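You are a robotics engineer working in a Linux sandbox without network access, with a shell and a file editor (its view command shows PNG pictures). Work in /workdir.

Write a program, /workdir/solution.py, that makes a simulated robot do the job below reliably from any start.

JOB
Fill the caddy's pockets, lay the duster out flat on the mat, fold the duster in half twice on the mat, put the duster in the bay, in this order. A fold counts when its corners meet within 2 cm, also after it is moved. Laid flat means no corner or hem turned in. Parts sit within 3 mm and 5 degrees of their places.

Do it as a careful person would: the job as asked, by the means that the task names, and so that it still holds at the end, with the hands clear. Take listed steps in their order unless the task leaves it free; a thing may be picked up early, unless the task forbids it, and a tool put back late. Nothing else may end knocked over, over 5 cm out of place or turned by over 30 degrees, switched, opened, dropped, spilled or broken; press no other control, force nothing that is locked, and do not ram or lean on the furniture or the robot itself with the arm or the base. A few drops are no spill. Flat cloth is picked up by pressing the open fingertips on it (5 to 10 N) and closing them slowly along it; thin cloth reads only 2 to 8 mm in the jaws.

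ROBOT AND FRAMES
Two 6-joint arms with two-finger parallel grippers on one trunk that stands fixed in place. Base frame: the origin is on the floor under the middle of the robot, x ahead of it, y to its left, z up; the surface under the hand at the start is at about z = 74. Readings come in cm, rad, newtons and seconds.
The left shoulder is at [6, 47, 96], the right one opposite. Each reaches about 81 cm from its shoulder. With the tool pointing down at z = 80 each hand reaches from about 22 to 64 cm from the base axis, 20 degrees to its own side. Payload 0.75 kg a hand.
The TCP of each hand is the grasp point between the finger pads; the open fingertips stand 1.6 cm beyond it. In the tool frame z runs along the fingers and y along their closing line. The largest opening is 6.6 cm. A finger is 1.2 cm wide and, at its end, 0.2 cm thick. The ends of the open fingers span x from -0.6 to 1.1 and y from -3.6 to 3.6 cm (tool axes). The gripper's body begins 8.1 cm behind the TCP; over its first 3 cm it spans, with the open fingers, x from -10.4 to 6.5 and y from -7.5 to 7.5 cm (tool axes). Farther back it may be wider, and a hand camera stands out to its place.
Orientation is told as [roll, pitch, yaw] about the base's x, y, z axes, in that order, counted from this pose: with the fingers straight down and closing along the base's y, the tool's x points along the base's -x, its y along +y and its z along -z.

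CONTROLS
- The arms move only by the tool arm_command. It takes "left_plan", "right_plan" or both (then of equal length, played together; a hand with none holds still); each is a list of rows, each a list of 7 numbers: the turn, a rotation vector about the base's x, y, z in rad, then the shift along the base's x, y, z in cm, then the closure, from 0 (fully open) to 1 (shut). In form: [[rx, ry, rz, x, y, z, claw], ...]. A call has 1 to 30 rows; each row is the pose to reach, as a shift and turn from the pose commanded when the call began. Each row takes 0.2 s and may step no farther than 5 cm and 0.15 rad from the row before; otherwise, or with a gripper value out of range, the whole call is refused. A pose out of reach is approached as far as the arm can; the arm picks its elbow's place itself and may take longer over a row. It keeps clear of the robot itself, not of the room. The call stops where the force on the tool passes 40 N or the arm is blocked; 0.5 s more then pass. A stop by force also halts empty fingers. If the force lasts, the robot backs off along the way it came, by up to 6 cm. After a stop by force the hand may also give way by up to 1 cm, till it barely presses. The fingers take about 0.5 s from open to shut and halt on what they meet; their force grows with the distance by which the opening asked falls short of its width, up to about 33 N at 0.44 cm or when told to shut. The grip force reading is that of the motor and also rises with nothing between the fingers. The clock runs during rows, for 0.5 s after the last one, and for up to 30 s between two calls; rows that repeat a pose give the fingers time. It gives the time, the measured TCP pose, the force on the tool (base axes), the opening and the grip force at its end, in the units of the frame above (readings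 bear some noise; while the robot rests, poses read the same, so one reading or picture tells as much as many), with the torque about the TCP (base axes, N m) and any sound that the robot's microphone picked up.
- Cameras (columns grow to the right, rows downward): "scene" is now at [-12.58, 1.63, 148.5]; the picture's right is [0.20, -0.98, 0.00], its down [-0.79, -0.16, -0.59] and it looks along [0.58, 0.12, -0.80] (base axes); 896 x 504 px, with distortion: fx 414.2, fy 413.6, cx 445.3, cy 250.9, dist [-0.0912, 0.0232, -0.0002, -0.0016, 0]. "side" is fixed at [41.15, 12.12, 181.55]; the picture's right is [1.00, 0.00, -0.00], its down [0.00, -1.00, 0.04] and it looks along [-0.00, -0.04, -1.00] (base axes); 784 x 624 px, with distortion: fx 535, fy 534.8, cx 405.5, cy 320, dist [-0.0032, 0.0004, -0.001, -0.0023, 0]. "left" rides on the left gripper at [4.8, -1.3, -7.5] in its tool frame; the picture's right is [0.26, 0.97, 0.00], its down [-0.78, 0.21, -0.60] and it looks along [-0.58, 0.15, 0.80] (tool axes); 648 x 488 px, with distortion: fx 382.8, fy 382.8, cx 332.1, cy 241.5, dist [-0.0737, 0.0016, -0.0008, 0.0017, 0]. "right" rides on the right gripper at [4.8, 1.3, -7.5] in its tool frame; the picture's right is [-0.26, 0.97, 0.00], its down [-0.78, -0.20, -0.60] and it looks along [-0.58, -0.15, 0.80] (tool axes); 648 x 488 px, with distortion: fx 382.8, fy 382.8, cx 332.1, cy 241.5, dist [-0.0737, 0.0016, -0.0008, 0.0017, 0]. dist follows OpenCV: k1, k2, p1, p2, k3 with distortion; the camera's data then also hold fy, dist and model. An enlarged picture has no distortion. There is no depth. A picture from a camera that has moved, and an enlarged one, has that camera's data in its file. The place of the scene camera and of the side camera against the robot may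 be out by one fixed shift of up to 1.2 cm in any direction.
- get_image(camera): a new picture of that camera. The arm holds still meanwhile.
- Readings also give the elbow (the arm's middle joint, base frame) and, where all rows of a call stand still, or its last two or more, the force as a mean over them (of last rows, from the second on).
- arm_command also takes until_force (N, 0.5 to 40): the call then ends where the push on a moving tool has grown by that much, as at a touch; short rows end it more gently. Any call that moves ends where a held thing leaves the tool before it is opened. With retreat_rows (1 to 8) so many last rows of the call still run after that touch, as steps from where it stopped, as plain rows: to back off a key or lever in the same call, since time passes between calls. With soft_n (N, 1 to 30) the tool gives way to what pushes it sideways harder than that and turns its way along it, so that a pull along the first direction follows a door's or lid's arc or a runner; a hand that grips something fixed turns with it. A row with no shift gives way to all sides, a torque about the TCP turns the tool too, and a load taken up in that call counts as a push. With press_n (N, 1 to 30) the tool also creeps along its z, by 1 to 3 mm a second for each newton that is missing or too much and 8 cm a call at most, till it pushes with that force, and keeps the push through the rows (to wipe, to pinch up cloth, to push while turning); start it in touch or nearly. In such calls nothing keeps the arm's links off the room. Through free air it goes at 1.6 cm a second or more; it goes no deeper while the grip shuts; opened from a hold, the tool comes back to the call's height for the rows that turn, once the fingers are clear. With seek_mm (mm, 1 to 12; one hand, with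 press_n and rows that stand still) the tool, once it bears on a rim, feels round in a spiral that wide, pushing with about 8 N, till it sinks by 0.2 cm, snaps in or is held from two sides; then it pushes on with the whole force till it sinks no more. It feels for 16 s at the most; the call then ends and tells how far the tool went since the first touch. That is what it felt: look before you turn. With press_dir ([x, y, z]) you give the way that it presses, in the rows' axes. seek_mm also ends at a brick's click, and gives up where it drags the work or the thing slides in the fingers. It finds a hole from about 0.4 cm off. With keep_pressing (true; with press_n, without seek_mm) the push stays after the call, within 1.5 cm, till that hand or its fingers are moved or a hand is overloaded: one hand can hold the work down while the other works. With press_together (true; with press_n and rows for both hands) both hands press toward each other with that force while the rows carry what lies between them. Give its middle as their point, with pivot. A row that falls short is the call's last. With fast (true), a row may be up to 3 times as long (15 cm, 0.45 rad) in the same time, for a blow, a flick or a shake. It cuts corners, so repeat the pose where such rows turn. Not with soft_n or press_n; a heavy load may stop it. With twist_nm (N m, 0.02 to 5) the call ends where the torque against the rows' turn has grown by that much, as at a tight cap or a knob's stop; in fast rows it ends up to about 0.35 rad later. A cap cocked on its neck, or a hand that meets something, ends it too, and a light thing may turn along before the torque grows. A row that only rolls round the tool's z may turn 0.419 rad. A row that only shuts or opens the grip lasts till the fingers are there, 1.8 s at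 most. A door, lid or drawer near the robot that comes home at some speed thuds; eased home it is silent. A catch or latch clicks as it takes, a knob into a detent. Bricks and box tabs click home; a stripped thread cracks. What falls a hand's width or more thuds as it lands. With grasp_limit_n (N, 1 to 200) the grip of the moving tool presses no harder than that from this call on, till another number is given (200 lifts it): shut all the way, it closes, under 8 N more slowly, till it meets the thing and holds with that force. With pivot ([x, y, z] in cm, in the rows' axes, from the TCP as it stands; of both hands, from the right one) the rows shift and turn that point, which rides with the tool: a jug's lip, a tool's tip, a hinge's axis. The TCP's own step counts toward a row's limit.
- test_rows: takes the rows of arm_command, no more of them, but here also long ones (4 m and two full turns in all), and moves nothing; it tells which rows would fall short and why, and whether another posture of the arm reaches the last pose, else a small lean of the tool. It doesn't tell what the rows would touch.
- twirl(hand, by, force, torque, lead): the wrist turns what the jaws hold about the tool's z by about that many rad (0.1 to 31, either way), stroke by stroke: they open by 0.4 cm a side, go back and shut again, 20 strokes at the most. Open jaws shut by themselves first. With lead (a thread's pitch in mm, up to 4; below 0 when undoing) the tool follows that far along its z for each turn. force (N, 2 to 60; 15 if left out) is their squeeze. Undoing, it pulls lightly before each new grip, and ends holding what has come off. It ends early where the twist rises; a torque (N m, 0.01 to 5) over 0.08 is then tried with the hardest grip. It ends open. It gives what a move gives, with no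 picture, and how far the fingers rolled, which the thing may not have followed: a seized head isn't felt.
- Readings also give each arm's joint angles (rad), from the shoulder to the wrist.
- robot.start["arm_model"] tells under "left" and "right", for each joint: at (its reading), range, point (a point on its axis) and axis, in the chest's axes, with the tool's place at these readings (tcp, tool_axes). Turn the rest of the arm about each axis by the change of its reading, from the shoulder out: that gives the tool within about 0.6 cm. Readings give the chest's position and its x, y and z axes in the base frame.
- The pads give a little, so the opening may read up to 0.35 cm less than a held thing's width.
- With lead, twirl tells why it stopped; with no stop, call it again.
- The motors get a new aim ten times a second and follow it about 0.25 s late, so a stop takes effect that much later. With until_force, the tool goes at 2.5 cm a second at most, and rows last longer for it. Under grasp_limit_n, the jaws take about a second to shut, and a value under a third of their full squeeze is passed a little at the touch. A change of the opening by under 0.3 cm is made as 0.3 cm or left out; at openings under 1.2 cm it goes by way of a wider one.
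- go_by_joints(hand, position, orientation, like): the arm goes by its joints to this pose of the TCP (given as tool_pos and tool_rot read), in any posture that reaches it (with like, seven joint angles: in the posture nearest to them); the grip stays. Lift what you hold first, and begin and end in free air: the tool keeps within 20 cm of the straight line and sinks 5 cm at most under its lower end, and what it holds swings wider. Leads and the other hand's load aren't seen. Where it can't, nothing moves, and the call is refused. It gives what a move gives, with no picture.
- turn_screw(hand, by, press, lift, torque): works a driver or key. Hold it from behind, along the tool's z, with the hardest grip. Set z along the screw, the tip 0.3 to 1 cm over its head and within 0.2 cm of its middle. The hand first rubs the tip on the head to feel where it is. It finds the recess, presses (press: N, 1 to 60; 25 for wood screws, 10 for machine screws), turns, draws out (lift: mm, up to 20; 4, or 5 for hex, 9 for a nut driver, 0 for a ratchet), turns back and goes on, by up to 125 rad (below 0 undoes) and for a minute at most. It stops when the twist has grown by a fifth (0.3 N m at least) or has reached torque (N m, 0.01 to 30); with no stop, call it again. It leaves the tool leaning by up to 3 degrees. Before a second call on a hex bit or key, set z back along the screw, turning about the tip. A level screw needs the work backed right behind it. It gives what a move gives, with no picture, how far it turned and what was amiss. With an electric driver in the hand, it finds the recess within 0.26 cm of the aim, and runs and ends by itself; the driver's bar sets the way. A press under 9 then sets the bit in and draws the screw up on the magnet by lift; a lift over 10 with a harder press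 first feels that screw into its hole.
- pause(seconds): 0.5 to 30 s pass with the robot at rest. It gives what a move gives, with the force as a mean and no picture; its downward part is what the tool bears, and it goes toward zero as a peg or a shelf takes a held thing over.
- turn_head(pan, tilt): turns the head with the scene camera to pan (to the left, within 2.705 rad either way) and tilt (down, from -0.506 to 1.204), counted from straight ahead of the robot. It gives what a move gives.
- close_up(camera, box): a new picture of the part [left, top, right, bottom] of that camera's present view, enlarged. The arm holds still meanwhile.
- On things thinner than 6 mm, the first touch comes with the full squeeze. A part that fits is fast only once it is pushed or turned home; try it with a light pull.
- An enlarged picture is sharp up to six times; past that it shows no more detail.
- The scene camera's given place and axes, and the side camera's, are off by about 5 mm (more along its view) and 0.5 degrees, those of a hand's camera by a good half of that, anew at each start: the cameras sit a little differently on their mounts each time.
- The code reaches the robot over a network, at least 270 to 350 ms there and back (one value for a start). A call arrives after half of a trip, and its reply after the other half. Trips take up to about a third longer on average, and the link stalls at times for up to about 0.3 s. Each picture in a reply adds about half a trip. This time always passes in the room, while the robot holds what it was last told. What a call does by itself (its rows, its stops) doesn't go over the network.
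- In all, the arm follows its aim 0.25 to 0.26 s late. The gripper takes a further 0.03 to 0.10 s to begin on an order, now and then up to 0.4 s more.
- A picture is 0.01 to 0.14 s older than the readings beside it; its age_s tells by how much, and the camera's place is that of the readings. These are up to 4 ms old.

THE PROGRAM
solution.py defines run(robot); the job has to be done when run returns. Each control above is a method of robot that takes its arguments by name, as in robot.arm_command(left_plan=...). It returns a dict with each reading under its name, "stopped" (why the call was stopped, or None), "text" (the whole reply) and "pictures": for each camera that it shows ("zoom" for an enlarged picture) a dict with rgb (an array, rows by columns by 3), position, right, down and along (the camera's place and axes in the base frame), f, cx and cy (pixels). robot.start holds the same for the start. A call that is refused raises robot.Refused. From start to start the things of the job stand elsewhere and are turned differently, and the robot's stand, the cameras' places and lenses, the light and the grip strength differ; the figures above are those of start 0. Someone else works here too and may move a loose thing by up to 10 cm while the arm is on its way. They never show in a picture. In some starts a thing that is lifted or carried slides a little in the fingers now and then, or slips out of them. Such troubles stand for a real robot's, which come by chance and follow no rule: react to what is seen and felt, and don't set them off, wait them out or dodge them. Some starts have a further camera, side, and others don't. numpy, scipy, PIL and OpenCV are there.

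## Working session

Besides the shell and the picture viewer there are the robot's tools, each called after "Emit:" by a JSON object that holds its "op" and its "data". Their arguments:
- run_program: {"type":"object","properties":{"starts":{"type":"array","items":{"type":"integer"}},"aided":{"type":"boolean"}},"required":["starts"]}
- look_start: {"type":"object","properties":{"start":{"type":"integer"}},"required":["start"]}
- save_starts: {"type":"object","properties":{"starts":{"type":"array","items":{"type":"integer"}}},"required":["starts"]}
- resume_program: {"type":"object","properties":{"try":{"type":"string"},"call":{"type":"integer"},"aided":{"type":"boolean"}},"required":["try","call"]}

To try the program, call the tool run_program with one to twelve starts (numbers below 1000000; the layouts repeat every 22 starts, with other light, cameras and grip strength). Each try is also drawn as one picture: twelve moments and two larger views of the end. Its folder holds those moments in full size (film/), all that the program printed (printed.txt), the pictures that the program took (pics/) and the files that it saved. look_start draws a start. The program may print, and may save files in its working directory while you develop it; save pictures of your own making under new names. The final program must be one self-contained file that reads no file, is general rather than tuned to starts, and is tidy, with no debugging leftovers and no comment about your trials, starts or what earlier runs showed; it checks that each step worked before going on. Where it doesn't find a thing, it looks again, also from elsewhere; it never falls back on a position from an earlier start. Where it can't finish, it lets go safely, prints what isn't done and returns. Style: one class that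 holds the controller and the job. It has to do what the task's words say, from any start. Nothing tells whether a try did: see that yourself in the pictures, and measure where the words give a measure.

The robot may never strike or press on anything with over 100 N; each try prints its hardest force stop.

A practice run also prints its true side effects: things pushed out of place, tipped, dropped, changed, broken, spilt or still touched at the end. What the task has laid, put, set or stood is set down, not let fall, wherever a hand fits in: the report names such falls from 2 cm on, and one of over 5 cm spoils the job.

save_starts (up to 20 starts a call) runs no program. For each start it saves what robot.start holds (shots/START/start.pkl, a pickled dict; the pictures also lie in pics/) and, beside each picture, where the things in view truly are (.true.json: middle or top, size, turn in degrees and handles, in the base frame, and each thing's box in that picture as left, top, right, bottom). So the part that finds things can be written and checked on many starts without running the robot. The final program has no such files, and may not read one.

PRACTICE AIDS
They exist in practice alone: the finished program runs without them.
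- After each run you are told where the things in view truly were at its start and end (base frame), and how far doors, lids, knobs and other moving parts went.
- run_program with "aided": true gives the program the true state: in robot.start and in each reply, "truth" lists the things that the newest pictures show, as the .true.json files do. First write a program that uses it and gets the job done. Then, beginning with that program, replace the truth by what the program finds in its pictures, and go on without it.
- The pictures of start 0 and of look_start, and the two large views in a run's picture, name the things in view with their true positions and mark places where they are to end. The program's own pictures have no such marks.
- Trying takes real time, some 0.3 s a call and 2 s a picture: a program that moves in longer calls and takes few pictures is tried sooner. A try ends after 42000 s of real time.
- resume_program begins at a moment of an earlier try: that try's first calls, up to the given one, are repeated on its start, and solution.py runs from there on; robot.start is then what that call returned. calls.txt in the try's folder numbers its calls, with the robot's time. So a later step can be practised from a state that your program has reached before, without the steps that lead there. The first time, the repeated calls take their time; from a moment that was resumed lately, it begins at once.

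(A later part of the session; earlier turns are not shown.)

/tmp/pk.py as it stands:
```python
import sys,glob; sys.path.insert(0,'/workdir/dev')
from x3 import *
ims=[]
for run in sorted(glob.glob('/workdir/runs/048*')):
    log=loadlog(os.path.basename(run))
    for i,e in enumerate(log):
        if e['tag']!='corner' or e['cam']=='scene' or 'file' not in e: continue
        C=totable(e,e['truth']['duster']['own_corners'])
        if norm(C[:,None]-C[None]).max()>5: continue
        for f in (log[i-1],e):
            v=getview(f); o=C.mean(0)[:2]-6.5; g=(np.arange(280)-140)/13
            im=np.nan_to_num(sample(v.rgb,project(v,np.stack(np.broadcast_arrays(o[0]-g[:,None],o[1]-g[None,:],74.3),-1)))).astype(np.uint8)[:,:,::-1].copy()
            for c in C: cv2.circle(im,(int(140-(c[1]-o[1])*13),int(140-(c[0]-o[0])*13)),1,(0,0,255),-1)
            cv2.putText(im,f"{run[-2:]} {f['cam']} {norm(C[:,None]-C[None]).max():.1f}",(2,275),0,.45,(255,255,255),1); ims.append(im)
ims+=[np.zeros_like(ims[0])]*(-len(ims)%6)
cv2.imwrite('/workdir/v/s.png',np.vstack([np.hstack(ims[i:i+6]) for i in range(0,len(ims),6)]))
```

```bash
cd /workdir; sed -n 265,346p src/f_duster.py; cat src/b_cloth.py
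```

```text
                if best is None or hold.merit > best.merit:
                    best = hold
        return best

    def best_single(self, duster, tips):
        """The tip that is most likely a corner, as a hand and its pinch."""
        for tip in sorted(tips, key=lambda tip: -tip.odds - 0.02 * norm(tip.spot - duster.centre)):
            for hand in SIDE:
                grip = self.pinch_near(hand, duster, tip, heading(tip.spot - self.arms[hand].shoulder[:2]))
                if grip:
                    return hand, grip.pose
        return None

    def apart(self, hold, lines, roll=0.0):
        """Waypoints for both hands at the ends of level lines (centre, height, and heading if not along y)."""
        paths, lean = {hand: [] for hand in SIDE}, float(np.interp(hold.width, [12, 22], [0.75, 0.3]))
        for (centre, height, *line), hand in product(lines, SIDE):
            line = line[0] if line else np.pi / 2
            axes = tool_axes(line - np.pi * (hand == LEFT), lean) if hold.facing else tool_axes(line - np.pi / 2)
            paths[hand].append((centre + SIDE[hand] * hold.width / 2 * toward(line), height, about_y(-roll) @ axes))
        return paths

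    def hand_span(self):
        return float(norm(self.tip(LEFT) - self.tip(RIGHT)))

    def hang_between(self, hold, centre, height, **options):
        """Lift what both hands hold, and swing it square to the robot."""
        left, right = self.tip(LEFT)[:2], self.tip(RIGHT)[:2]
        start, twist = (left + right) / 2, wrap(heading(left - right) - np.pi / 2)
        hold.width = self.hand_span() + 0.8
        self.carry(self.apart(hold, [(start + part ** 2 * (centre - start), part * height, np.pi / 2 + twist * (1 - part ** 2))
                                     for part in np.linspace(0.25, 1, 4)]), **options)

    def pull_taut(self, hold, centre, height):
        """Draw the hands apart till the cloth holds them back."""
        while hold.width < 42 and hold.width - self.hand_span() < 1.7 and all(map(self.holds_cloth, SIDE)):
            hold.width += 2.0
            self.carry(self.apart(hold, [(centre, height)]), rest=1)
        hold.width = self.hand_span() + 0.8

    def spread(self, duster, hold, way, on_mat):
        """Hang the duster between both hands and lay it down, moving this way along x."""
        if not self.pinch(hold.poses, 4.5 if hold.facing else 4.3, duster.centre):
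            self.put_back(*SIDE)
            return
        way = np.array([way, 0])
        self.hang_between(hold, self.work_centre(False) - 8 * way, 30.0)
        self.pull_taut(hold, self.work_centre(False) - 8 * way, 30.0)
        end = self.work_centre(on_mat) + (CLOTH / 2 - (6.0 if hold.facing else 1.8)) * way
        end[1] = max(end[1], self.mat.centre[1] - 25 + hold.width / 2)
        self.laid = [end + [0, side * hold.width / 2] for side in (1, -1)]
        self.carry(self.apart(hold, [(end - 31 * way, 28.0)]), rest=3)
        self.lay_down(self.apart(hold, [(end - 17 * way, 15.0), (end - 4.5 * way, 4.2)]))
        hold.width -= 0.0 if hold.facing else min(2.4, hold.width - 17.5)
        self.lay_down(self.apart(hold, [(end, 1.0)]))
        if hold.facing:
            self.smooth_out({hand: 2.6 * way for hand in SIDE})
        else:
            self.smooth_out({hand: 0.8 * way + [0, 2 * SIDE[hand]] for hand in SIDE}, 1.5)

    def trail(self, duster, hand, pose):
        """Hang the duster from one pinch, so that it untwists, and trail it across the bench."""
        if not self.pinch({hand: pose}, inward=duster.centre):
            self.park(hand)
            return
        start, end = self.work_centre(False) + {LEFT: [[1, -16], [-6, 22]], RIGHT: [[11, 14], [-10, -12]]}[hand]
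        axes = tool_axes(heading(start - self.arms[hand].shoulder[:2]))
        self.carry({hand: [(self.tip(hand), 15.0, pose[1]), ((self.tip(hand)[:2] + start) / 2, 36.0, axes),
                           (start, 36.0, axes)]}, speed=16)
        self.lay_down({hand: [(start + part * (end - start), height, axes)
                              for part, height in ((0.5, 19.0), (0.9, 4.5), (1.0, 1.5))]})
        self.smooth_out({hand: 1.5 * unit(end - start)})
        self.laid = [end, end]

    def bend_back(self, shape, corner):
        """Grip a corner that stands up by its faces and bend it the other way, so that it stays flat."""
        inward, options = bisector(shape, corner), []
        spot = shape.corners[corner] + 1.9 * inward
        for hand, side in product(SIDE, (1, -1)):
            yaw, shoulder = heading(side * across(inward)), self.arms[hand].shoulder[:2]
            pose, twist = self.stance(hand, at_height(spot, 0.45), yaw, gap=5.0), abs(wrap(yaw - heading(spot - shoulder)))
            if pose and twist < 2.2:


# ---------------------------------------------------------------- the duster

CLOTH = 29.3
TIME_LIMIT = 36000.0
CORNER_GAP = 2.0
WIDE_GAP = 6.5
FOLD_AHEAD = {LEFT: 0.3, RIGHT: 0.6}
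OUTLINE_STEP = 0.25
WAYS_TO_REACH = sorted(product(0.075 * np.arange(-3, 11), np.arange(0, 1.1, 0.06), (0, 0.1, 0.25)),
                       key=lambda way: np.dot(np.abs(way), [0.45, 1, 3]))
CORNER_WEIGHTS = [4.0, 0.8, -0.9, -3.0, -2.0, 1.9, -3.2]


def pressing(force):
    """The options of a move that bears down on the cloth with this force."""
    return {"press_n": force, "press_dir": [0, 0, -1]}


def yellowness(view):
    red, green, blue = np.moveaxis(colours(view).smooth, -1, 0)
    return (np.minimum(red, green) - blue - 1.5 * np.maximum(0.68 * red - green, 0)) / (red + green + blue + 25)


def find_duster(view, region, height=0.2):
    """The largest yellow patch within these corners, as an even, counter-clockwise outline at this height."""
    score = yellowness(view)
    inside = np.zeros(score.shape, np.uint8)
    rim = np.linspace(region, np.roll(region, -1, 0), 12, axis=1).reshape(-1, 2)
    cv2.fillPoly(inside, [project(view, at_height(rim, 1.0)).astype(np.int32)], 1)
    labels, count = ndimage.label((score > 0.095) & (inside > 0))
    if not count:
        return None
    patch = labels == np.bincount(labels[labels > 0]).argmax()
    mask = ndimage.binary_dilation(patch, iterations=4) & (score > 0.45 * np.median(score[patch]))
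    pixels = max(cv2.findContours(mask.astype(np.uint8), cv2.RETR_EXTERNAL, cv2.CHAIN_APPROX_NONE)[0], key=len)[:, 0]
    spots = ndimage.gaussian_filter1d(on_level(view, pixels, height)[:, :2], 1.5, axis=0, mode="wrap")
    area = cv2.contourArea(spots.astype(np.float32), True)
    if abs(area) < 60:
        return None
    spots = np.vstack([spots, spots[:1]])[::int(np.sign(area))]
    run = np.r_[0, np.cumsum(norm(np.diff(spots, axis=0)))]
    outline = np.stack([np.interp(np.arange(0, run[-1], OUTLINE_STEP), run, row) for row in spots.T], -1)
    moments = cv2.moments(outline.astype(np.float32))
    return Bag(outline=outline, area=abs(area), view=view, whole=bool(in_picture(view, pixels).all()),
               shape=fit_shape(outline), centre=np.array([moments["m10"], moments["m01"]]) / moments["m00"])


def depth_in(outline, points):
    """How far plane points lie inside an outline; below zero outside."""
    flat = np.reshape(points, (-1, 2))
    distances = cdist(flat, outline)
    nearest = distances.argmin(1)
    inward = across(np.roll(outline, -2, 0) - np.roll(outline, 2, 0))[nearest]
    return (distances.min(1) * np.sign(np.sum((flat - outline[nearest]) * inward, -1))).reshape(np.shape(points)[:-1])


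def bends(outline, reach):
    """How far the outline turns left at each point, between chords of this length."""
    steps = int(round(reach / OUTLINE_STEP))
    before, after = outline - np.roll(outline, steps, 0), np.roll(outline, -steps, 0) - outline
    return np.arctan2(np.sum(across(before) * after, -1), np.sum(before * after, -1))


def bulge(outline, first, last):
    """How far the outline strays from its chord between two of its points."""
    run = np.roll(outline, -first, 0)[:(last - first) % len(outline) + 1]
    return float(np.abs((run - run[0]) @ across(unit(run[-1] - run[0]))).max())


def cloth_near(duster, spot, radius, step):
    """Pixels of the cloth round a spot, clear of its outline."""
    offsets = np.mgrid[-radius:radius:step, -radius:radius:step].reshape(2, -1).T
    points = spot + offsets[norm(offsets) < radius]
    depth = depth_in(duster.outline, points)
    return project(duster.view, at_height(points[depth >= min(0.35, depth.max())], 0.2))


def lightness(view):
    smooth = colours(view).smooth
    return cv2.GaussianBlur(np.log(smooth[..., 0] + smooth[..., 1] + 10), (0, 0), 0.6)


def outline_tips(duster, laid):
    """The points of the outline, each with the odds that it is one of the duster's own corners.

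    A corner is crisp and evenly lit, and lies far from where the duster was last held. The end of
    a fold is blunt, has a grey sheen, or has an inner edge running into it.
    """
    outline, light = duster.outline, lightness(duster.view)
    slope, yellow = np.hypot(*np.gradient(light)), yellowness(duster.view)
    whole = cloth_near(duster, duster.centre, 20, 0.7)
    plain_slope, plain_yellow = (np.median(sample(image, whole, 0)) for image in (slope, yellow))
    trailing = np.zeros(len(outline)) if laid is None else cdist(outline, np.linspace(*laid, 30)).min(1)
    fine, middle = bends(outline, 0.5), bends(outline, 2.0)
    sharp = bends(outline, 0.75) + middle
    tips = []
    for index in np.nonzero((sharp == ndimage.maximum_filter1d(sharp, 19, mode="wrap")) & (middle > 0.5))[0]:
        close, wide = (cloth_near(duster, outline[index], radius, 0.2) for radius in (2.0, 4.0))
        rough = np.ptp(np.percentile(sample(light, wide, 0), [3, 97]))
        signs = [min(fine[index], 1.3), min(middle[index], 1.6),
                 np.log(np.percentile(sample(slope, close, 0), 97) / plain_slope + 0.01),
                 1 - np.percentile(sample(yellow, close, 0), 5) / plain_yellow, rough,
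                 trailing[index] / max(trailing.max(), 1), 1]
        tips.append(Bag(index=int(index), spot=outline[index], rough=rough, signs=signs,
                        odds=float(1 / (1 + np.exp(-np.dot(CORNER_WEIGHTS, signs))))))
    return tips


def pair_merit(duster, a, b):
    """What a pass from two tips is worth: most when they are the ends of one hem."""
    length = norm(a.spot - b.spot)
    strays = min(bulge(duster.outline, a.index, b.index), bulge(duster.outline, b.index, a.index))
    hem = np.exp(-(strays / 2.0) ** 2) * min(length / 27, 1) ** 2 * (length < CLOTH + 2)
    both, neither = a.odds * b.odds, (1 - a.odds) * (1 - b.odds)
    return (both * (0.85 + 0.15 * hem if length < CLOTH + 2 else 0.55)
            + (1 - both - neither) * (0.3 + 0.4 * hem) + neither * 0.15)


def fit_rectangle(outline):
    """The rectangle that follows most of an outline."""
    centre, size, angle = cv2.minAreaRect(outline.astype(np.float32))
    yaw = wrap(np.radians(angle), np.pi / 2)
    size = size if abs(wrap(np.radians(angle), np.pi)) <= np.pi / 4 else size[::-1]
    a = least_squares(lambda a: (np.abs((outline - a[:2]) @ about_z(a[4])[:2, :2]) - a[2:4]).max(1),
                      np.r_[centre, np.array(size) / 2, yaw], loss="soft_l1", f_scale=0.15).x
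    return Bag(centre=a[:2], size=2 * a[2:4], yaw=a[4])


def fit_side(outline, start, end):
    """The line, as a point and a direction, that the outline follows midway between these two points."""
    along = (outline - start) @ unit(end - start) / norm(end - start)
    aside = (outline - start) @ across(unit(end - start))
    near = (np.abs(along - 0.5) < 0.34) & (np.abs(aside) < 4)
    if near.sum() >= 8:
        line = least_squares(lambda a: a[0] + a[1] * along[near] - aside[near], [0, 0], loss="soft_l1", f_scale=0.15).x
        start, end = np.array([start, end]) + np.cumsum(line)[:, None] * across(unit(end - start))
    return start, unit(end - start)


def fit_shape(outline):
    """The four straight sides of an outline. Corners run far left, near left, near right, far right."""
    shape = fit_rectangle(outline)
    shape.outline = outline
    box = square(shape.centre, shape.size / 2, shape.yaw)
    lines = [fit_side(outline, *ends) for ends in zip(box, np.roll(box, -1, 0))]
    shape.corners = np.array([a + u * np.linalg.lstsq(np.stack([u, -v], 1), b - a, rcond=None)[0][0]
                              for (a, u), (b, v) in zip(lines[-1:] + lines[:-1], lines)])
    sides = np.roll(shape.corners, -1, 0) - shape.corners
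    shape.sides, shape.blunt = norm(sides), cdist(shape.corners, outline).min(1)
    shape.skew = float(np.abs(np.sum(unit(sides) * unit(np.roll(sides, 1, 0)), 1)).max())
    shape.stray = float(np.abs(np.min([(outline - a) @ across(u) for a, u in lines], 0)).max())
    return shape


def has_shape(shape, depth, width, within):
    """Whether a shape is a whole rectangle of about this size along x and along y."""
    errors = np.r_[shape.sides - [depth, width, depth, width], shape.blunt, shape.stray, 7 * shape.skew]
    return bool(np.abs(errors).max() < within)


def is_flat(shape):
    return has_shape(shape, CLOTH, CLOTH, 1.15)


def is_strip(shape):
    """Whether a shape is that of the duster with its halves square on one another, the crease toward the robot."""
    depths, lengths = shape.sides[::2], shape.sides[1::2]
    return bool(np.abs(depths - 14.15).max() < 1.15 and np.ptp(depths) < 0.95 and np.abs(lengths - 29.6).max() < 0.8
                and shape.blunt.max() < 1.2 and shape.stray < 1.3 and shape.skew < 0.09)


def corner_gap(packet, loose, crease):
    """About how far the packet's four corners lie apart, told by how far any of them sticks out.

    They lie at the corner of its shape that is numbered loose; the side numbered crease is its last crease.
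    """
    if packet is None or not has_shape(packet, CLOTH / 2 + 0.5, CLOTH / 2 + 0.5, 3.2):
        return np.inf
    ends, shut = packet.corners[crease:crease + 2], packet.corners[loose - 2]
    points = (packet.outline - shut) @ np.array([across(unit(ends[1] - ends[0])), unit(ends.mean(0) - shut)]).T
    points = points[points.min(1) > 8]
    reach = points.max(0)
    return float(1.2 + 1.2 * np.maximum(reach - 14.5, 0).sum() + 0.5 * norm(points - reach).min())


def middle_line(shape):
    """For each hand, its end of the shape's middle line and the heading from there along it; and the way ahead."""
    ends = {LEFT: shape.corners[:2].mean(0), RIGHT: shape.corners[2:].mean(0)}
    line = heading(ends[LEFT] - ends[RIGHT])
    return ends, {LEFT: line - np.pi, RIGHT: line}, -across(toward(line))


def bisector(shape, corner):
    """The way from a corner into the shape."""
    return unit(unit(np.roll(shape.corners, -corner, 0)[[1, -1]] - shape.corners[corner]).sum(0))


def standing_corner(duster, shape):
    """Which corner of an otherwise open duster stands up, as its shaded face shows, or None."""
    if np.abs(shape.sides - CLOTH).max() > 1.6 or np.sort(shape.blunt)[1] > 1.15:
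        return None
    light = lightness(duster.view)
    plain = np.median(sample(light, cloth_near(duster, duster.centre, 20, 0.7), 0))
    for corner in np.argsort(-shape.blunt):
        near = cloth_near(duster, shape.corners[corner] + (shape.blunt[corner] + 0.8) * bisector(shape, corner), 2.6, 0.15)
        if 1.15 <= shape.blunt[corner] < 3.2 and np.percentile(sample(light, near, 0), 2) < plain - 0.08:
            return int(corner)
    return None
```

```bash
cd /workdir; cat src/d_ctrl.py; sed -n 1,90p src/a_geom.py
```

```text
# ---------------------------------------------------------------- the job

class CaddyJob:
    """The controller of the two arms and the cameras, and the job that they do."""

    def __init__(self, robot):
        self.robot = robot
        self.state = robot.start
        chest = np.array(self.state["chest position"], float)
        self.arms = {hand: arm_shape(self.state["arm_model"][hand], chest, SIDE[hand]) for hand in SIDE}
        self.aim = {hand: self.reading(hand) for hand in SIDE}
        self.gap = {hand: self.state[hand + "_opening"] for hand in SIDE}
        self.posture = {hand: [float(angle) for angle in self.state[hand + "_joint angles"]] for hand in SIDE}
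        self.frame = {name: view_of(picture) for name, picture in self.state["pictures"].items()}
        self.scene_fix = (np.eye(3), np.zeros(3))
        self.shots = {hand: [] for hand in SIDE}
        self.mat = None
        self.caddy = None
        self.found = {}
        self.doubted = set()
        self.handled = Counter()
        self.failures = Counter()
        self.laid = None
        self.dice = np.random.default_rng(0)
        self.began = time.monotonic()

    # ------------------------------------------------------------ moving

    def call(self, control, **arguments):
        try:
            reply = getattr(self.robot, control)(**arguments)
        except self.robot.Refused as refusal:
            return {"stopped": "refused", "text": str(refusal)}
        if "left_tool_pos" in reply:
            self.state = reply
        return reply

    def note(self, text):
        print(text)

    def reading(self, hand):
        return (np.array(self.state[hand + "_tool_pos"], float),
                Rotation.from_euler("xyz", self.state[hand + "_tool_rot"]).as_matrix() @ DOWNWARD)

    def pose(self, hand):
        """Where the tool really is."""
        return true_pose(self.arms[hand], *self.reading(hand))

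    def goal(self, hand):
        """Where the tool is told to be; it trails this by friction and load."""
        return true_pose(self.arms[hand], *self.aim[hand])

    def opening(self, hand):
        return self.state[hand + "_opening"]

    def travel(self, paths, speed=18.0, rows=1, rest=0, **options):
        """Lead hands through waypoints (place, axes, gap); None keeps a value. True unless stopped."""
        route = [{hand: (*self.goal(hand), self.gap[hand]) for hand in paths}]
        for points in zip(*paths.values()):
            ends = {hand: [old if new is None else new for old, new in zip(route[-1][hand], (*point, None, None, None))]
                    for hand, point in zip(paths, points)}
            route += rows_between(self.arms, route[-1], ends, speed * ROW_TIME, 0.13, rows)
        plan, last = [], {hand: (*self.aim[hand], self.gap[hand]) for hand in paths}
        for row in route[1:]:
            ends = {hand: (*motor_pose(self.arms[hand], place, axes), gap) for hand, (place, axes, gap) in row.items()}
            plan += rows_between(self.arms, last, ends, 4.9, 0.146, 1)
            last = ends
        plan += plan[-1:] * rest
        return all(self.play(plan[first:first + 30], options) for first in range(0, len(plan), 30))

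    def play(self, rows, options):
        plans = {hand + "_plan": [] for hand in rows[0]}
        for row in rows:
            for hand, (place, axes, gap) in row.items():
                change = np.r_[turn_of(axes @ self.aim[hand][1].T), place - self.aim[hand][0]]
                plans[hand + "_plan"].append([*change.tolist(), float(np.clip(1 - gap / FULL_GAP, 0, 1))])
        reply = self.call("arm_command", **plans, **options)
        stopped = reply["stopped"] or "out of reach" in reply["text"]
        if stopped:
            self.call("pause", seconds=0.5)
        for hand, (place, axes, gap) in rows[-1].items():
            self.aim[hand] = self.reading(hand) if stopped else (place, axes)
            self.gap[hand] = gap
        return not stopped

    def move(self, hand, place=None, axes=None, gap=None, **options):
        return self.travel({hand: [(place, axes, gap)]}, **options)

    def shift(self, hand, offset, **options):
        return self.move(hand, self.goal(hand)[0] + offset, **options)

    def making_up(self, hand, pose):
        """The command for a pose, with what the tool now lacks of its command added."""
        now, goal = self.pose(hand), self.goal(hand)
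        return goal[0] + pose[0] - now[0], pose[1] @ now[1].T @ goal[1]

    def steer(self, hand, pose, **options):
        return self.move(hand, *self.making_up(hand, pose), rest=1, **options)

    def home(self, hand):
        return self.arms[hand].shoulder + [24.0, 6.0 * SIDE[hand], 6.0]

    def way_home(self, hand):
        place, axes = self.goal(hand)
        return [(np.r_[place[:2], max(place[2], TABLE + 15)], axes), (), (self.home(hand), tool_axes(0.0), FULL_GAP)]

    def park(self, *hands):
        """Take hands up and out of the scene camera's view of the table; by its joints, an arm that is stuck."""
        self.travel({hand: self.way_home(hand) for hand in hands}, speed=22, rest=1)
        for hand in hands:
            if norm(self.pose(hand)[0] - self.home(hand)) > 8:
                self.travel({hand: self.way_home(hand)}, speed=22, rest=1)
            if norm(self.pose(hand)[0] - self.home(hand)) > 8:
                self.call("go_by_joints", hand=hand, position=self.home(hand).tolist(), orientation=[0, 0, 0],
                          like=self.posture[hand])
            if norm(self.reading(hand)[0] - self.aim[hand][0]) > 1.2:
                self.call("pause", seconds=0.5)
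                self.aim[hand] = self.reading(hand)

    # ------------------------------------------------------------ looking

    def grab(self, camera, box=None):
        if box is None:
            self.frame[camera] = view_of(self.call("get_image", camera=camera)["pictures"][camera])
            return self.frame[camera]
        return view_of(self.call("close_up", camera=camera, box=box)["pictures"]["zoom"])

    def levelled(self, view):
        rotation, shift = self.scene_fix
        return posed(view, view.place + shift, rotation @ view.axes)

    def scene(self, points=None):
        """A picture of the scene camera: all of its view, or enlarged round these points."""
        if points is None:
            return self.levelled(self.grab("scene"))
        whole = self.levelled(self.frame["scene"])
        pixels = project(whole, points).reshape(-1, 2)
        size = np.array(whole.rgb.shape[1::-1])
        low = np.clip(pixels.min(0), 0, size - 40)
        high = np.clip(pixels.max(0), low + 39, size)
        return self.levelled(self.grab("scene", [int(value) for value in np.r_[low, high]]))

    def shoot(self, hand):
        return Bag(view=self.grab(hand), reading=self.reading(hand))

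    def glance(self, hand):
        return hand_view(self.arms[hand], self.shoot(hand))

    # ------------------------------------------------------------ calibrating

    def find_table(self):
        """Face the mat and level the scene camera on it."""
        for pan, tilt in ((-0.1, 0.9), (0.4, 0.8), (-0.6, 0.8), (0.0, 0.6)):
            self.call("turn_head", pan=pan, tilt=tilt)
            self.call("pause", seconds=0.5)
            self.mat = find_mat(self.scene())
            if self.mat is None:
                continue
            view = self.scene(at_height(square(self.mat.centre, 22), 0.0))
            found = align_to_mat(view, self.mat, at_height(self.mat.centre, 0.0), True)
            if found:
                self.scene_fix = (found[0].axes @ view.axes.T, found[0].place - view.place)
                return True
        return False

    def mat_viewpoints(self, hand, count):
        """Poses, as unlike one another as can be, from which the hand's camera sees the mat."""
        arm, rng, poses = self.arms[hand], np.random.default_rng(0), []
        for _ in range(4000):
            place = at_height(self.mat.centre + rng.uniform([-22, -40], [12, 40]), rng.uniform(17, 27))
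            axes = tool_axes(heading(place - arm.shoulder) + rng.uniform(-1.3, 1.3), rng.uniform(-0.3, 0.7))
            sight = axes @ [-0.45, 0, 0.89]
            spot = place[:2] - sight[:2] * (place[2] - TABLE + 3) / sight[2]
            if (np.abs(spot - self.mat.centre).max() < 14 and place[0] > 27 and place[1] * SIDE[hand] > -14
                    and reaches(arm, place, axes, 1.5)):
                poses.append((place, axes))
        angles = np.array([inverse(arm, *pose) for pose in poses]) * [2, 1, 1, 1, 1, 0.6]
        chosen = [int(norm(angles - np.median(angles, 0)).argmin())]
        while len(chosen) < count:
            chosen.append(int(norm(angles[:, None] - angles[chosen]).min(1).argmax()))
        order = chosen[:1]
        while len(order) < count:
            order.append(min(set(chosen) - set(order), key=lambda k: norm(angles[k] - angles[order[-1]])))
        return [poses[k] for k in order]

    def refit_arm(self, hand):
        """Find the joint offsets, base shift and camera mount that explain all pictures of the mat."""
        arm, shots = self.arms[hand], self.shots[hand]
        doubt = np.repeat([0.04, 0.04, 0.9, 0.3, 0.006], 3)

        def residuals(errors):
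            parts = [errors / doubt]
            for shot in shots:
                view = hand_view(arm, shot, errors)
                parts += [turn_of(view.axes @ shot.true.axes.T) / 0.0015, (view.place - shot.true.place) / 0.06]
            return np.concatenate(parts)

        fit = least_squares(residuals, arm.errors, loss="soft_l1", f_scale=2.0, x_scale=doubt)
        arm.errors = fit.x
        return float(np.median(np.abs(fit.fun[15:])))

    def calibrate(self, hand):
        arm = self.arms[hand]
        for place, axes in self.mat_viewpoints(hand, 8):
            self.move(hand, place, axes, FULL_GAP, speed=22, rest=3)
            shot = self.shoot(hand)
            found = align_to_mat(hand_view(arm, shot), self.mat, self.pose(hand)[0], len(self.shots[hand]) < 3)
            if found:
                shot.true = found[0]
                self.shots[hand].append(shot)
                spread = self.refit_arm(hand)
        return len(self.shots[hand]) >= 5 and spread < 1.5
"""Fill the service caddy, then lay the duster flat, fold it twice and stow it in the bay.

Lengths are in cm and angles in rad. All places are told in a table frame: the base frame as the
scene camera sees it once that camera has been levelled on the cutting mat. Each arm is calibrated
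into the same frame from its hand camera's pictures of the mat.
"""
import time
from collections import Counter
from functools import lru_cache, partial
from itertools import chain, permutations, product
from operator import attrgetter, itemgetter
from types import SimpleNamespace as Bag

import cv2
import numpy as np
from scipy import ndimage
from scipy.optimize import least_squares
from scipy.spatial.distance import cdist
from scipy.spatial.transform import Rotation

LEFT, RIGHT = "left", "right"
SIDE = {LEFT: 1.0, RIGHT: -1.0}
UP = np.array([0.0, 0.0, 1.0])
TABLE = 74.0
DOWNWARD = np.diag([-1.0, 1.0, -1.0])
FULL_GAP = 6.59
TIP = np.array([0.3, 0.0, 1.65])
HAND_CAMERA = np.array([4.8, 0.0, -7.5])
ROW_TIME = 0.2
MAT_HALF, MAT_CELL = 18.5, 37.0 / 8.5


# ---------------------------------------------------------------- geometry

def turn(vector):
    return cv2.Rodrigues(np.asarray(vector, float))[0]


def turn_of(matrix):
    return Rotation.from_matrix(matrix).as_rotvec()


def about_y(angle):
    c, s = np.cos(angle), np.sin(angle)
    return np.array([[c, 0, s], [0, 1, 0], [-s, 0, c]])


def about_z(angle):
    c, s = np.cos(angle), np.sin(angle)
    return np.array([[c, -s, 0], [s, c, 0], [0, 0, 1]])


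def wrap(angle, period=2 * np.pi):
    return (angle + period / 2) % period - period / 2


def norm(vectors):
    return np.linalg.norm(vectors, axis=-1)


def unit(vectors):
    vectors = np.asarray(vectors, float)
    return vectors / np.maximum(norm(vectors), 1e-9)[..., None]


def heading(vector):
    return float(np.arctan2(vector[1], vector[0]))


def toward(angle):
    return np.array([np.cos(angle), np.sin(angle)])


def across(vectors):
    """The plane vectors turned a quarter to the left."""
    vectors = np.asarray(vectors, float)
    return np.stack([-vectors[..., 1], vectors[..., 0]], -1)


def at_height(points, height):
    """The plane points raised to this height over the table."""
    points = np.asarray(points, float)[..., :2]
    return np.concatenate([points, np.broadcast_to(TABLE + height, points.shape[:-1])[..., None]], -1)


def square(centre, half, yaw=0.0):
    """Corners of a rectangle, counter-clockwise from the one at +x, +y."""
    return np.asarray(centre)[:2] + (np.array([[1, 1], [-1, 1], [-1, -1], [1, -1]]) * half) @ about_z(yaw)[:2, :2].T
```

```bash
cd /workdir; cat dev/pa.py; cat dev/fake.py; cat dev/sel.py; cat dev/pk.py
```

```text
from cl3 import *
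TN=dict(zip([p.name for p in PARTS],['small screw pot','spare push switch','spare lock relay','fuse case','pocket torch','pocket line tester','lens cleaner bottle']))
class P3(D3):
    def tr(s,p):
        t=s.truth.get(TN[p.name]); return t and f"true {s.to_table(t['centre'])[:2]} foot {t['foot_top_z'][0]-74:.1f} yaw {t['yaw']} tilt {t['tilt']}"
    def survey(s):
        s.tag='survey'; ok=super().survey(); s.log[-1]['found']=dict(s.found); s.log[-1]['caddy']=s.caddy; s.dump(); s.save(f's{s.n}.pkl')
        s.note('SURVEY',''.join('S' if s.is_seated(p) else '-' if p.name not in s.found else 'u' if s.found[p.name][1][2,2]>.9 else 'F' for p in PARTS),s.caddy and s.caddy[0][:2])
        for p in PARTS:
            t=s.truth.get(TN[p.name])
            if t and (p.name not in s.found or t['tilt']>3 or norm(placed(s.found[p.name],p.height/2*UP)-s.to_table(t['centre']))>.3): s.note('   !!',p.name,s.found.get(p.name,[0])[0],s.tr(p))
        return ok
    def move_part(s,pl):
        s.note('MOVE',pl.part.name,pl.hand,'seat' if pl.rim else 'aside',f'cost {pl.cost:.1f} lean {np.degrees(np.arcsin(-pl.grip[1][2,0])):.0f} w {pl.width}',s.found[pl.part.name][0][:2],pl.target[0][:2]); s.tag='pick '+pl.part.name; super().move_part(pl)
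    def pick(s,pl):
        h=super().pick(pl); s.note('  picked',h,pl.held and pl.held[0]-undone(pl.grip)[0],s.opening(pl.hand),s.tr(pl.part)); s.tag='put '+pl.part.name; return h
    def check_hold(s,pl,v):
        held=pl.held; h=super().check_hold(pl,v); s.log[-1].update(held=held,held2=pl.held,caddy=s.caddy,hand=pl.hand); s.dump(); return h
    def put(s,pl,*a):
        ok=super().put(pl,*a); s.note('  put',ok,s.opening(pl.hand)); return ok
    def recognise(s,v,h):
        old=set(s.found); super().recognise(v,h)
        if s.log[-1]['cam']!='scene': s.note('  handlook',set(s.found)-old)
"a kinematic stand-in for the robot, to catch errors in dev code"
import sys; sys.path.insert(0,'/workdir/dev')
from dbg import *
class Fake:
    def __init__(s,n,pics):
        s.start=pickle.load(open(f'/workdir/shots/{n}/start.pkl','rb')); s.st={k:v for k,v in s.start.items() if k!='pictures'}; s.pics=pics; s.rows=0
    def reply(s,**k): return {**s.st,'stopped':None,'text':'','pictures':{},**k}
    def arm_command(s,**k):
        for h in SIDE:
            if h+'_plan' in k:
                P=np.array(k[h+'_plan']); assert len(P)<=30; D=np.diff(np.vstack([np.zeros(7),P]),axis=0); assert norm(D[:,3:6]).max()<5.01
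                r=P[-1]; s.st[h+'_tool_pos']=np.array(s.st[h+'_tool_pos'])+r[3:6]
                s.st[h+'_tool_rot']=(Rotation.from_rotvec(r[:3])*Rotation.from_euler('xyz',s.st[h+'_tool_rot'])).as_euler('xyz')
                s.st[h+'_opening']=max(.4,(1-r[6])*FULL_GAP); s.st[h+'_grasp_force']=30
        s.st['t']+=.2*len(P)+.9; return s.reply()
    def pause(s,seconds): return s.reply()
    def turn_head(s,**k): return s.reply()
    def get_image(s,camera,**k):
        e=s.pics[0]; return s.reply(pictures={camera:{**e['pic'],'rgb':cv2.imread(e['file'])[:,:,::-1].copy()}},truth=list(e['truth'].values()))
    def close_up(s,camera,box):
        r=s.get_image(camera); r['pictures']['zoom']=r['pictures'][camera]; return r
def fake(cls,n,run,calls):
    os.makedirs(f'/tmp/f_start{n}',exist_ok=True); os.chdir(f'/tmp/f_start{n}')
    E={e['n']:e for e in loadlog(run)}; r=Fake(n,[E[calls[0]]]); j=cls(r); e=E[calls[0]]
    j.mat,j.scene_fix,j.arms=e['mat'],e['fix'],e['arms']; j.frame['scene']=pickle.load(open(f'/workdir/cache/{n}.pkl','rb'))[3]; j.plan={}; j.park(L,R_)
    return j,r,E
"sheet of chosen pictures: sel.py cols RUN:regex[:lo:hi] ..."
import sys,re; sys.path.insert(0,'/workdir/dev')
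from dbg import *
cols=int(sys.argv[1]); w=1800//cols; h=w*2//3; ims=[]
for a in sys.argv[2:]:
  run,pat,*r=a.split(':'); lo,hi=map(int,r) if r else (0,9999)
  for e in loadlog(run):
    if not(lo<=e['n']<=hi and re.search(pat,str(e['tag']))): continue
    v=getview(e); im=v.rgb[:,:,::-1].copy(); f=min(w/im.shape[1],h/im.shape[0]); im=cv2.resize(im,None,fx=f,fy=f,interpolation=cv2.INTER_AREA)[:h,:w]
    if 'duster' in e['truth']:
        C=totable(e,e['truth']['duster']['own_corners']); _,far,near=e.get('err') or (0,[0,3],[1,2])
        for k,c in zip([far[0],near[0],near[1],far[1]],[(0,0,255),(255,0,255),(255,0,0),(255,255,255)]): cv2.circle(im,tuple(int(a*f) for a in np.clip(project(v,C[k]),-999,9999)),3,c,1)
    t=np.zeros((h,w,3),np.uint8); t[:im.shape[0],:im.shape[1]]=im
    for c,th in(((0,0,0),3),((255,255,255),1)): cv2.putText(t,f"{run[-7:].replace('start','')} n{e['n']} {e['tag']}",(3,14),0,.5,c,th)
    ims.append(t)
ims+=[np.zeros((h,w,3),np.uint8)]*(-len(ims)%cols)
cv2.imwrite('/workdir/v/s.png',np.vstack([np.hstack(ims[i:i+cols]) for i in range(0,len(ims),cols)]))
import sys,glob; sys.path.insert(0,'/workdir/dev')
from dbg import *
def feats(d,loose,first):
    "loose: index of the open corner; the last crease runs from corner first to first+1"
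    sh=d.shape; a,b=sh.corners[first],sh.corners[(first+1)%4]; shut=sh.corners[(loose+2)%4]
    along=unit(a+b-2*shut); out=across(unit(b-a))
    P=(d.outline-shut)@np.array([out,along]).T
    near=P[(P>9).all(1)]; ext=near.max(0)
    return ext[0],ext[1],norm(near-ext).min(),P[P[:,1]<6,0].max(),-P[P[:,0]>9,1].min(),P[P[:,0]<3,1].max(),d.area
rows=[]
for run in sys.argv[1:]:
 for r in sorted(glob.glob(f'/workdir/runs/{run}_start*')):
  try: LOG=loadlog(os.path.basename(r))
  except Exception: continue
  for e in LOG:
    tag=e.get('err',[''])[0]
    if tag not in('fold2','free','hand','bay'): continue
    C=totable(e,e['truth']['duster']['own_corners']); sp=norm(C[:,None]-C[None]).max(); sp2=norm((C[:,None]-C[None])[...,:2]).max()
    v=getview(e); c=C.mean(0)[:2]; d=find_duster(v,square(c,24),.4+(FLOOR if tag=='bay' else 0))
    if d is None or not has_shape(d.shape,15,15,4): continue
    loose=3 if e['mat'].centre[1]>0 else 0; k=int(tag=='bay')
    rows.append((e['cam']=='scene',sp,sp2,feats(d,(loose+k)%4,1+k),os.path.basename(r),e['n'],tag))
for r in sorted(rows,key=lambda r:r[:2]):
    f=r[3]; print('scene' if r[0] else 'hand ','%.1f %.1f'%r[1:3],'D %.2f W %.2f notch %.2f | Dc %.2f V %.2f W0 %.2f area %.0f'%f,*r[4:])
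```

```bash
cd /workdir; sed -n 1,75p src/c_parts.py; cat dev/cl3.py | head -60; cat dev/dbg.py; grep -n "def look_down" -A22 src/e_caddy.py
```

```text
# ---------------------------------------------------------------- the caddy and its parts

# Hue and its tolerance, then the ranges of saturation and of value.
PAINTS = {"red": (0, 10, 0.45, 1, 40, 255), "orange": (21, 10, 0.5, 1, 50, 255), "yellow": (46, 10, 0.5, 1, 50, 255),
          "green": (128, 13, 0.3, 1, 25, 255), "blue": (215, 16, 0.3, 1, 40, 255), "purple": (270, 22, 0.25, 1, 15, 255),
          "ring": (220, 20, 0.14, 1, 40, 255), "white": (0, 180, 0, 0.22, 85, 255), "steel": (0, 180, 0, 0.35, 8, 255), "black": (0, 180, 0, 1, 0, 70)}
CADDY_HALF, CADDY_WALL, CADDY_HEIGHT = np.array([16.77, 10.63]), 0.3, 2.4
DIVIDER, FLOOR, RIM, RIM_WIDTH = -2.9, 0.4, 2.0, 0.38
BAY_MIDDLE, BAY_HALF = 6.8, np.array([9.4, 10.2])
# The turns and shifts that a fit may make.
RESTING, LEVEL, GRIPPED, SLID, LOOSE = np.array([[0, 0, 1, 1, 1, 0], [0, 0, 1, 1, 1, 1], [0, 0, 0, 1, 1, 1],
                                                 [0, 1, 0, 1, 1, 1], [1, 1, 1, 1, 1, 1]])
QUALITY = attrgetter("quality")


def perimeter(half, step):
    """Points round a circle of one half width or a rectangle of two, counter-clockwise."""
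    if len(half) == 1:
        return half[0] * toward(np.linspace(0, 2 * np.pi, 40, endpoint=False)).T
    corners = square([0, 0], half)
    return np.vstack([np.linspace(a, b, int(norm(b - a) / step), endpoint=False)
                      for a, b in zip(corners, np.roll(corners, -1, 0))])


def make_part(name, half, pocket, grip, key, *levels):
    """An upright body as a mesh. Levels are (height, half width, paint from there on), from the foot up."""
    levels = [(0, 0, levels[0][2]), *levels, (levels[-1][0], 0, None)]
    rings, paints = [], []
    for low, high in zip(levels, levels[1:]):
        count = int(np.ceil(norm(np.subtract(high[:2], low[:2])) / 0.3))
        rings += list(np.linspace(low[:2], high[:2], count, endpoint=False))
        paints += [PAINTS[low[2]]] * count
    rings, section = np.array(rings + [levels[-1][:2]]), perimeter(half, 0.3) / half[0]
    grid = np.dstack([rings[:, 1, None, None] * section, np.tile(rings[:, :1], len(section))])
    ahead = np.roll(grid, -1, 1)
    normals = unit(np.cross(ahead[1:] - grid[:-1], grid[1:] - ahead[:-1]))
    faces = np.arange(normals.size // 3).reshape(normals.shape[:2])
    half = np.array(half)
    part = Bag(name=name, half=half, foot=half * levels[1][1] / half[0], height=rings[-1, 0], pocket=np.array(pocket),
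               grip=grip, widths=2 * half * rings[rings[:, 0] > grip, 1].max() / half[0], key=PAINTS[key],
               rings=rings, normals=normals.reshape(-1, 3), paints=np.repeat(paints, len(section), 0) * 1.0,
               middles=(grid[1:] + grid[:-1] + ahead[1:] + ahead[:-1]).reshape(-1, 3) / 4)
    starts, ends = (np.vstack([a.reshape(-1, 3), b.reshape(-1, 3)]) for a, b in ((grid[1:-1], grid[:-1]), (ahead[1:-1], grid[1:])))
    part.sides = np.stack([np.r_[faces[1:].ravel(), np.roll(faces, 1, 1).ravel()], np.r_[faces[:-1].ravel(), faces.ravel()]], 1)
    part.points, part.tangents = (starts + ends) / 2, unit(ends - starts)
    left, right = part.sides.T
    part.convex = np.sum(np.cross(part.normals[left], part.normals[right]) * part.tangents, 1) > 1e-3
    part.painted = np.any(part.paints[left] != part.paints[right], 1)
    part.creased = np.sum(part.normals[left] * part.normals[right], 1) < 0.5
    return part


def make_box(name, half, height, pocket, grip, paint):
    return make_part(name, half, pocket, grip, paint, (0, half[0], paint), (height, half[0], paint))


# In the leaflet's order, each with its pocket in the caddy's frame and the height of the fingertips on it.
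PARTS = [
    make_part("screw pot", [2.15], [-12.85, -7.4], 2.1, "red",
              (0, 2.05, "white"), (2.9, 2.05, "red"), (2.9, 2.15, "red"), (4.08, 2.15, "red")),
    make_part("push switch", [1.25], [-12.85, -2.4], 2.2, "ring",
              (0, 1.04, "steel"), (3.0, 1.04, "steel"), (3.0, 1.25, "steel"), (3.36, 1.25, "steel"),
              (3.36, 0.85, "ring"), (3.5, 0.85, "ring"), (3.5, 0.64, "steel"), (3.6, 0.64, "steel")),
    make_box("lock relay", [1.15, 1.45], 3.8, [-12.85, 2.1], 2.0, "orange"),
    make_box("fuse case", [1.6, 2.3], 3.6, [-12.85, 7.4], 2.0, "green"),
    make_part("torch", [1.35], [-6.3, -6.8], 4.6, "purple", (0, 1.35, "purple"), (2.1, 1.35, "purple"),
              (2.7, 1.1, "purple"), (7.3, 1.1, "purple"), (7.45, 0.6, "black"), (7.6, 0.58, "black")),
    make_box("line tester", [1.3, 2.1], 6.8, [-6.3, 0.0], 4.2, "yellow"),
    make_part("lens cleaner", [1.6], [-6.3, 6.8], 4.4, "blue", (0, 1.6, "blue"), (2.3, 1.6, "white"), (5.2, 1.6, "blue"),
              (6.55, 1.6, "blue"), (7.4, 0.9, "white"), (9.6, 0.9, "white"))]


def has_paint(rgb, paint):
from dbg import *
import job
class D3(Dbg):
    def play(s,rows,o):
        ok=super().play(rows,o)
        if 'short' in s.state['text']: s.note('   SHORT',' | '.join(l for l in s.state['text'].split('\n') if 'short' in l)[:300])
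        return ok
    def take_up(s,hs):
        super().take_up(hs); s.note('  up',*[f"{h[0]} {s.tip(h)} o={s.opening(h)} g={s.state[h+'_grasp_force']}" for h in hs])
    def come_down(s,poses,*a):
        super().come_down(poses,*a)
        for h,(p,R) in poses.items(): s.plan.setdefault(h,p+tip_offset(R)); s.plan.setdefault(h+'y',R[:,1])
        s.dump()
        s.note('  at',*[f"{h[0]} e={s.pose(h)[0]-p} lean={np.degrees(np.arcsin(-R[2,0])):.0f} F={s.state[h+'_wrist_force'][2]}" for h,(p,R) in poses.items()])
    def smooth_out(s,hs,*a):
        s.note('  down',*[f"{h[0]} {s.tip(h)} o={s.opening(h)}" for h in hs]); super().smooth_out(hs,*a)
    def pull_taut(s,hold,*a):
        super().pull_taut(hold,*a); s.note('  width %.1f'%hold.width)
    def best_pair(s,*a):
        b=super().best_pair(*a); s.note('pair',b and (round(b.merit,2),b.way)); return b
    def see_duster(s):
        d=super().see_duster(); s.plan={}
        if d is None: s.note('LOOK none'); return d
        s.log[-1]['plan']=s.plan; s.log[-1]['laid']=s.laid; s.log[-1]['tag']='duster'; s.dump()
        r=d.shape; t=s.truth.get('duster'); x=''
        if t:
            C=np.array(t['own_corners']); D=norm(C[:,None]-C[None]); x=f'true {t["lies_open"]} top {t["top_z"]-74:.1f} {[round(float(D[i,k]),1) for i,k in((0,1),(1,2),(2,3),(3,0),(0,2),(1,3))]}'
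        s.note(f'LOOK {d.area/CLOTH**2:.2f} at',r.centre-s.mat.centre,r.sides,'%.0f'%np.degrees(r.yaw),r.blunt,'%.2f %.2f'%(r.stray,r.skew),x); s.save(f's{s.n}.pkl'); return d
    def dump(s): pickle.dump(s.log,open('log.pkl','wb'))
    def save(s,name):
        for v in s.frame.values(): v.maps.clear()
        pickle.dump({k:v for k,v in vars(s).items() if k not in('robot','out','log','shots')},open(name,'wb'))
import sys,time,pickle,os
from job import *
np.set_printoptions(precision=2, suppress=True, linewidth=200)
cv2.setNumThreads(1)
class Dbg(CaddyJob):
    def __init__(s,robot):
        s.out=open('log.txt','w'); s.n=0; s.t0=time.time(); s.truth={}; s.log=[]; s.tag=None
        st=robot.start
        if 'arm_model' not in st:
            s.robot=robot; return
        s.keep(st); super().__init__(robot)
    def keep(s,r):
        for t in r.get('truth') or []: s.truth[t['name']]=t
    def call(s,c,**k):
        r=super().call(c,**k); s.n+=1; s.keep(r)
        if r.get('stopped') and 'until_force' not in k: s.note('   STOPPED '+str(r['stopped']))
        if c in('get_image','close_up'):
            P=next(iter(r['pictures'].values()))
            s.log.append(dict(n=s.n,cam=k['camera'],tag=s.tag,pic={a:b for a,b in P.items() if a!='rgb'},read={a:b for a,b in s.state.items() if a not in('pictures','text','truth')},truth=dict(s.truth),fix=s.scene_fix,arms={h:Bag(**vars(a)) for h,a in s.arms.items()},mat=s.mat,gap=dict(s.gap)))
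            pickle.dump(s.log,open('log.pkl','wb'))
        return r
    def note(s,*a): print(f"[{s.n}|p{len(s.log)}|t{s.state['t']:.0f}|r{time.time()-s.t0:.0f}]",*a,file=s.out,flush=True)
    def show(s,tag,*hs):
        s.note(tag,*(f"{h[0]}: p={s.pose(h)[0]} e={s.pose(h)[0]-s.goal(h)[0]} F={s.state[h+'_wrist_force']} o={s.opening(h)} g={s.state[h+'_grasp_force']}" for h in hs))
    def side(s,pts):
        w=s.frame['side']; px=project(w,pts).reshape(-1,2); size=np.array(w.rgb.shape[1::-1])
        lo=np.clip(px.min(0),0,size-40); hi=np.clip(px.max(0),lo+39,size)
        return s.grab('side',[int(v) for v in np.r_[lo,hi]])
    def save(s,name=None):
        d={k:v for k,v in vars(s).items() if k not in('robot','out','log','shots')}
        pickle.dump(d,open(name or f'state{s.n}.pkl','wb')); s.note('saved state')
    def restore(s,name):
        st=s.robot.start; vars(s).update(pickle.load(open(name,'rb'))); s.t0=time.time(); s.shots={h:[] for h in SIDE}
    def off(s):
        "table frame minus true frame, at the mat"
        return np.r_[s.mat.centre-np.array(s.truth['mat']['top'][:2]),0]
    def to_table(s,P):
        P=np.array(P,float); m=np.array(s.truth['mat']['top']); return (P-m)@about_z(s.mat.yaw).T+at_height(s.mat.centre,0.)
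    def dus(s,tag=''):
        d=s.truth['duster']; s.note('duster',tag,d['own_corners'],'open',d['lies_open'],'top',d['top_z']); return s.to_table(d['own_corners'])
def box(c,r,h=0.):
    return at_height(np.array(c)[:2]+r*np.array([[1,1],[1,-1],[-1,1],[-1,-1.]]),h)
def loadlog(run):
    import glob
    run=sorted(glob.glob(f'/workdir/runs/{run}' if 'start' in run else f'/workdir/runs/{run}*'))[0]
    log=pickle.load(open(run+'/log.pkl','rb')); fs=[f for f in sorted(glob.glob(run+'/pics/*.png'),key=lambda f:int(os.path.basename(f).split('_')[0])) if not os.path.basename(f).startswith('000')]
    for e,f in zip(log,fs[len(fs)-len(log):] if 0<len(fs)-len(log)<3 else fs): e['file']=f
    return log
def getview(e):
    v=view_of({**e['pic'],'rgb':cv2.imread(e['file'])[:,:,::-1].copy()}); h=e['cam']
    if h=='scene': return posed(v,v.place+e['fix'][1],e['fix'][0]@v.axes)
    if h=='side': return v
    return hand_view(e['arms'][h],Bag(view=v,reading=getread(e,h)))
def getread(e,h): return np.array(e['read'][h+'_tool_pos']),Rotation.from_euler('xyz',e['read'][h+'_tool_rot']).as_matrix()@DOWNWARD
def getpose(e,h): return true_pose(e['arms'][h],*getread(e,h))
def totable(e,P):
    m=np.array(e['truth']['mat']['top']); return (np.array(P,float)-m)@about_z(e['mat'].yaw).T+at_height(e['mat'].centre,0.)
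L,R_=LEFT,RIGHT
def start_no(): 
    import re
    return int(re.search(r'start(\d+)',os.getcwd()).group(1))
def setup(j):
    f=f'/workdir/cache/{start_no()}.pkl'; os.makedirs('/workdir/cache',exist_ok=True)
    j.park(L,R_)
    if os.path.exists(f):
        j.mat,j.scene_fix,errs,j.frame['scene']=pickle.load(open(f,'rb')); j.call('turn_head',pan=-0.1,tilt=0.9)
        for h in SIDE: j.arms[h].errors=errs[h]
    else:
        assert j.find_table()
        for h in (R_,L):
            j.tag='cal'; ok=j.calibrate(h); a=j.arms[h].errors
            j.note(h,ok,len(j.shots[h]),'%.2f'%j.refit_arm(h),np.degrees(a[:6]),a[6:12],np.degrees(a[12:])); j.park(h)
        j.frame['scene'].maps.clear()
        pickle.dump((j.mat,j.scene_fix,{h:j.arms[h].errors for h in SIDE},j.frame['scene']),open(f,'wb'))
    j.tag=None
def guarded(cls,body):
    def run(robot):
        import traceback
        j=cls(robot)
        try: body(j)
        except Exception: traceback.print_exc(file=j.out); j.out.flush(); print('EXC')
    return run
57:    def look_down(self, hand, spot):
58-        """The hand camera's picture of a spot on the bench, seen between the fingers, or None."""
59-        pose = self.viewpoint(hand, spot, (-13.5, 3 * SIDE[hand], 33))
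60-        if pose is None:
61-            return None
62-        self.move(hand, *pose, FULL_GAP, speed=22, rest=3)
63-        view = self.glance(hand)
64-        self.park(hand)
65-        return view
66-
67-    def survey(self):
68-        """Find the caddy and the parts, with the hand's camera where the scene camera leaves a doubt."""
69-        view = self.locate_caddy()
70-        if view is None:
71-            return False
72-        hints, self.found = self.found, {}
73-        self.recognise(view, hints)
74-        hints.update({name: self.found.pop(name) for name in self.doubted if name in self.found})
75-        self.doubted.clear()
76-        spots = [pose[0] for name, pose in hints.items() if name not in self.found]
77-        spots += [self.mat.centre + [x, y] for y in (-26, -54, 2) for x in (-18, -6, 6, 17)]
78-        if len(self.found) < len(PARTS):
79-            for pose in filter(None, (self.viewpoint(RIGHT, spot) for spot in spots)):
```

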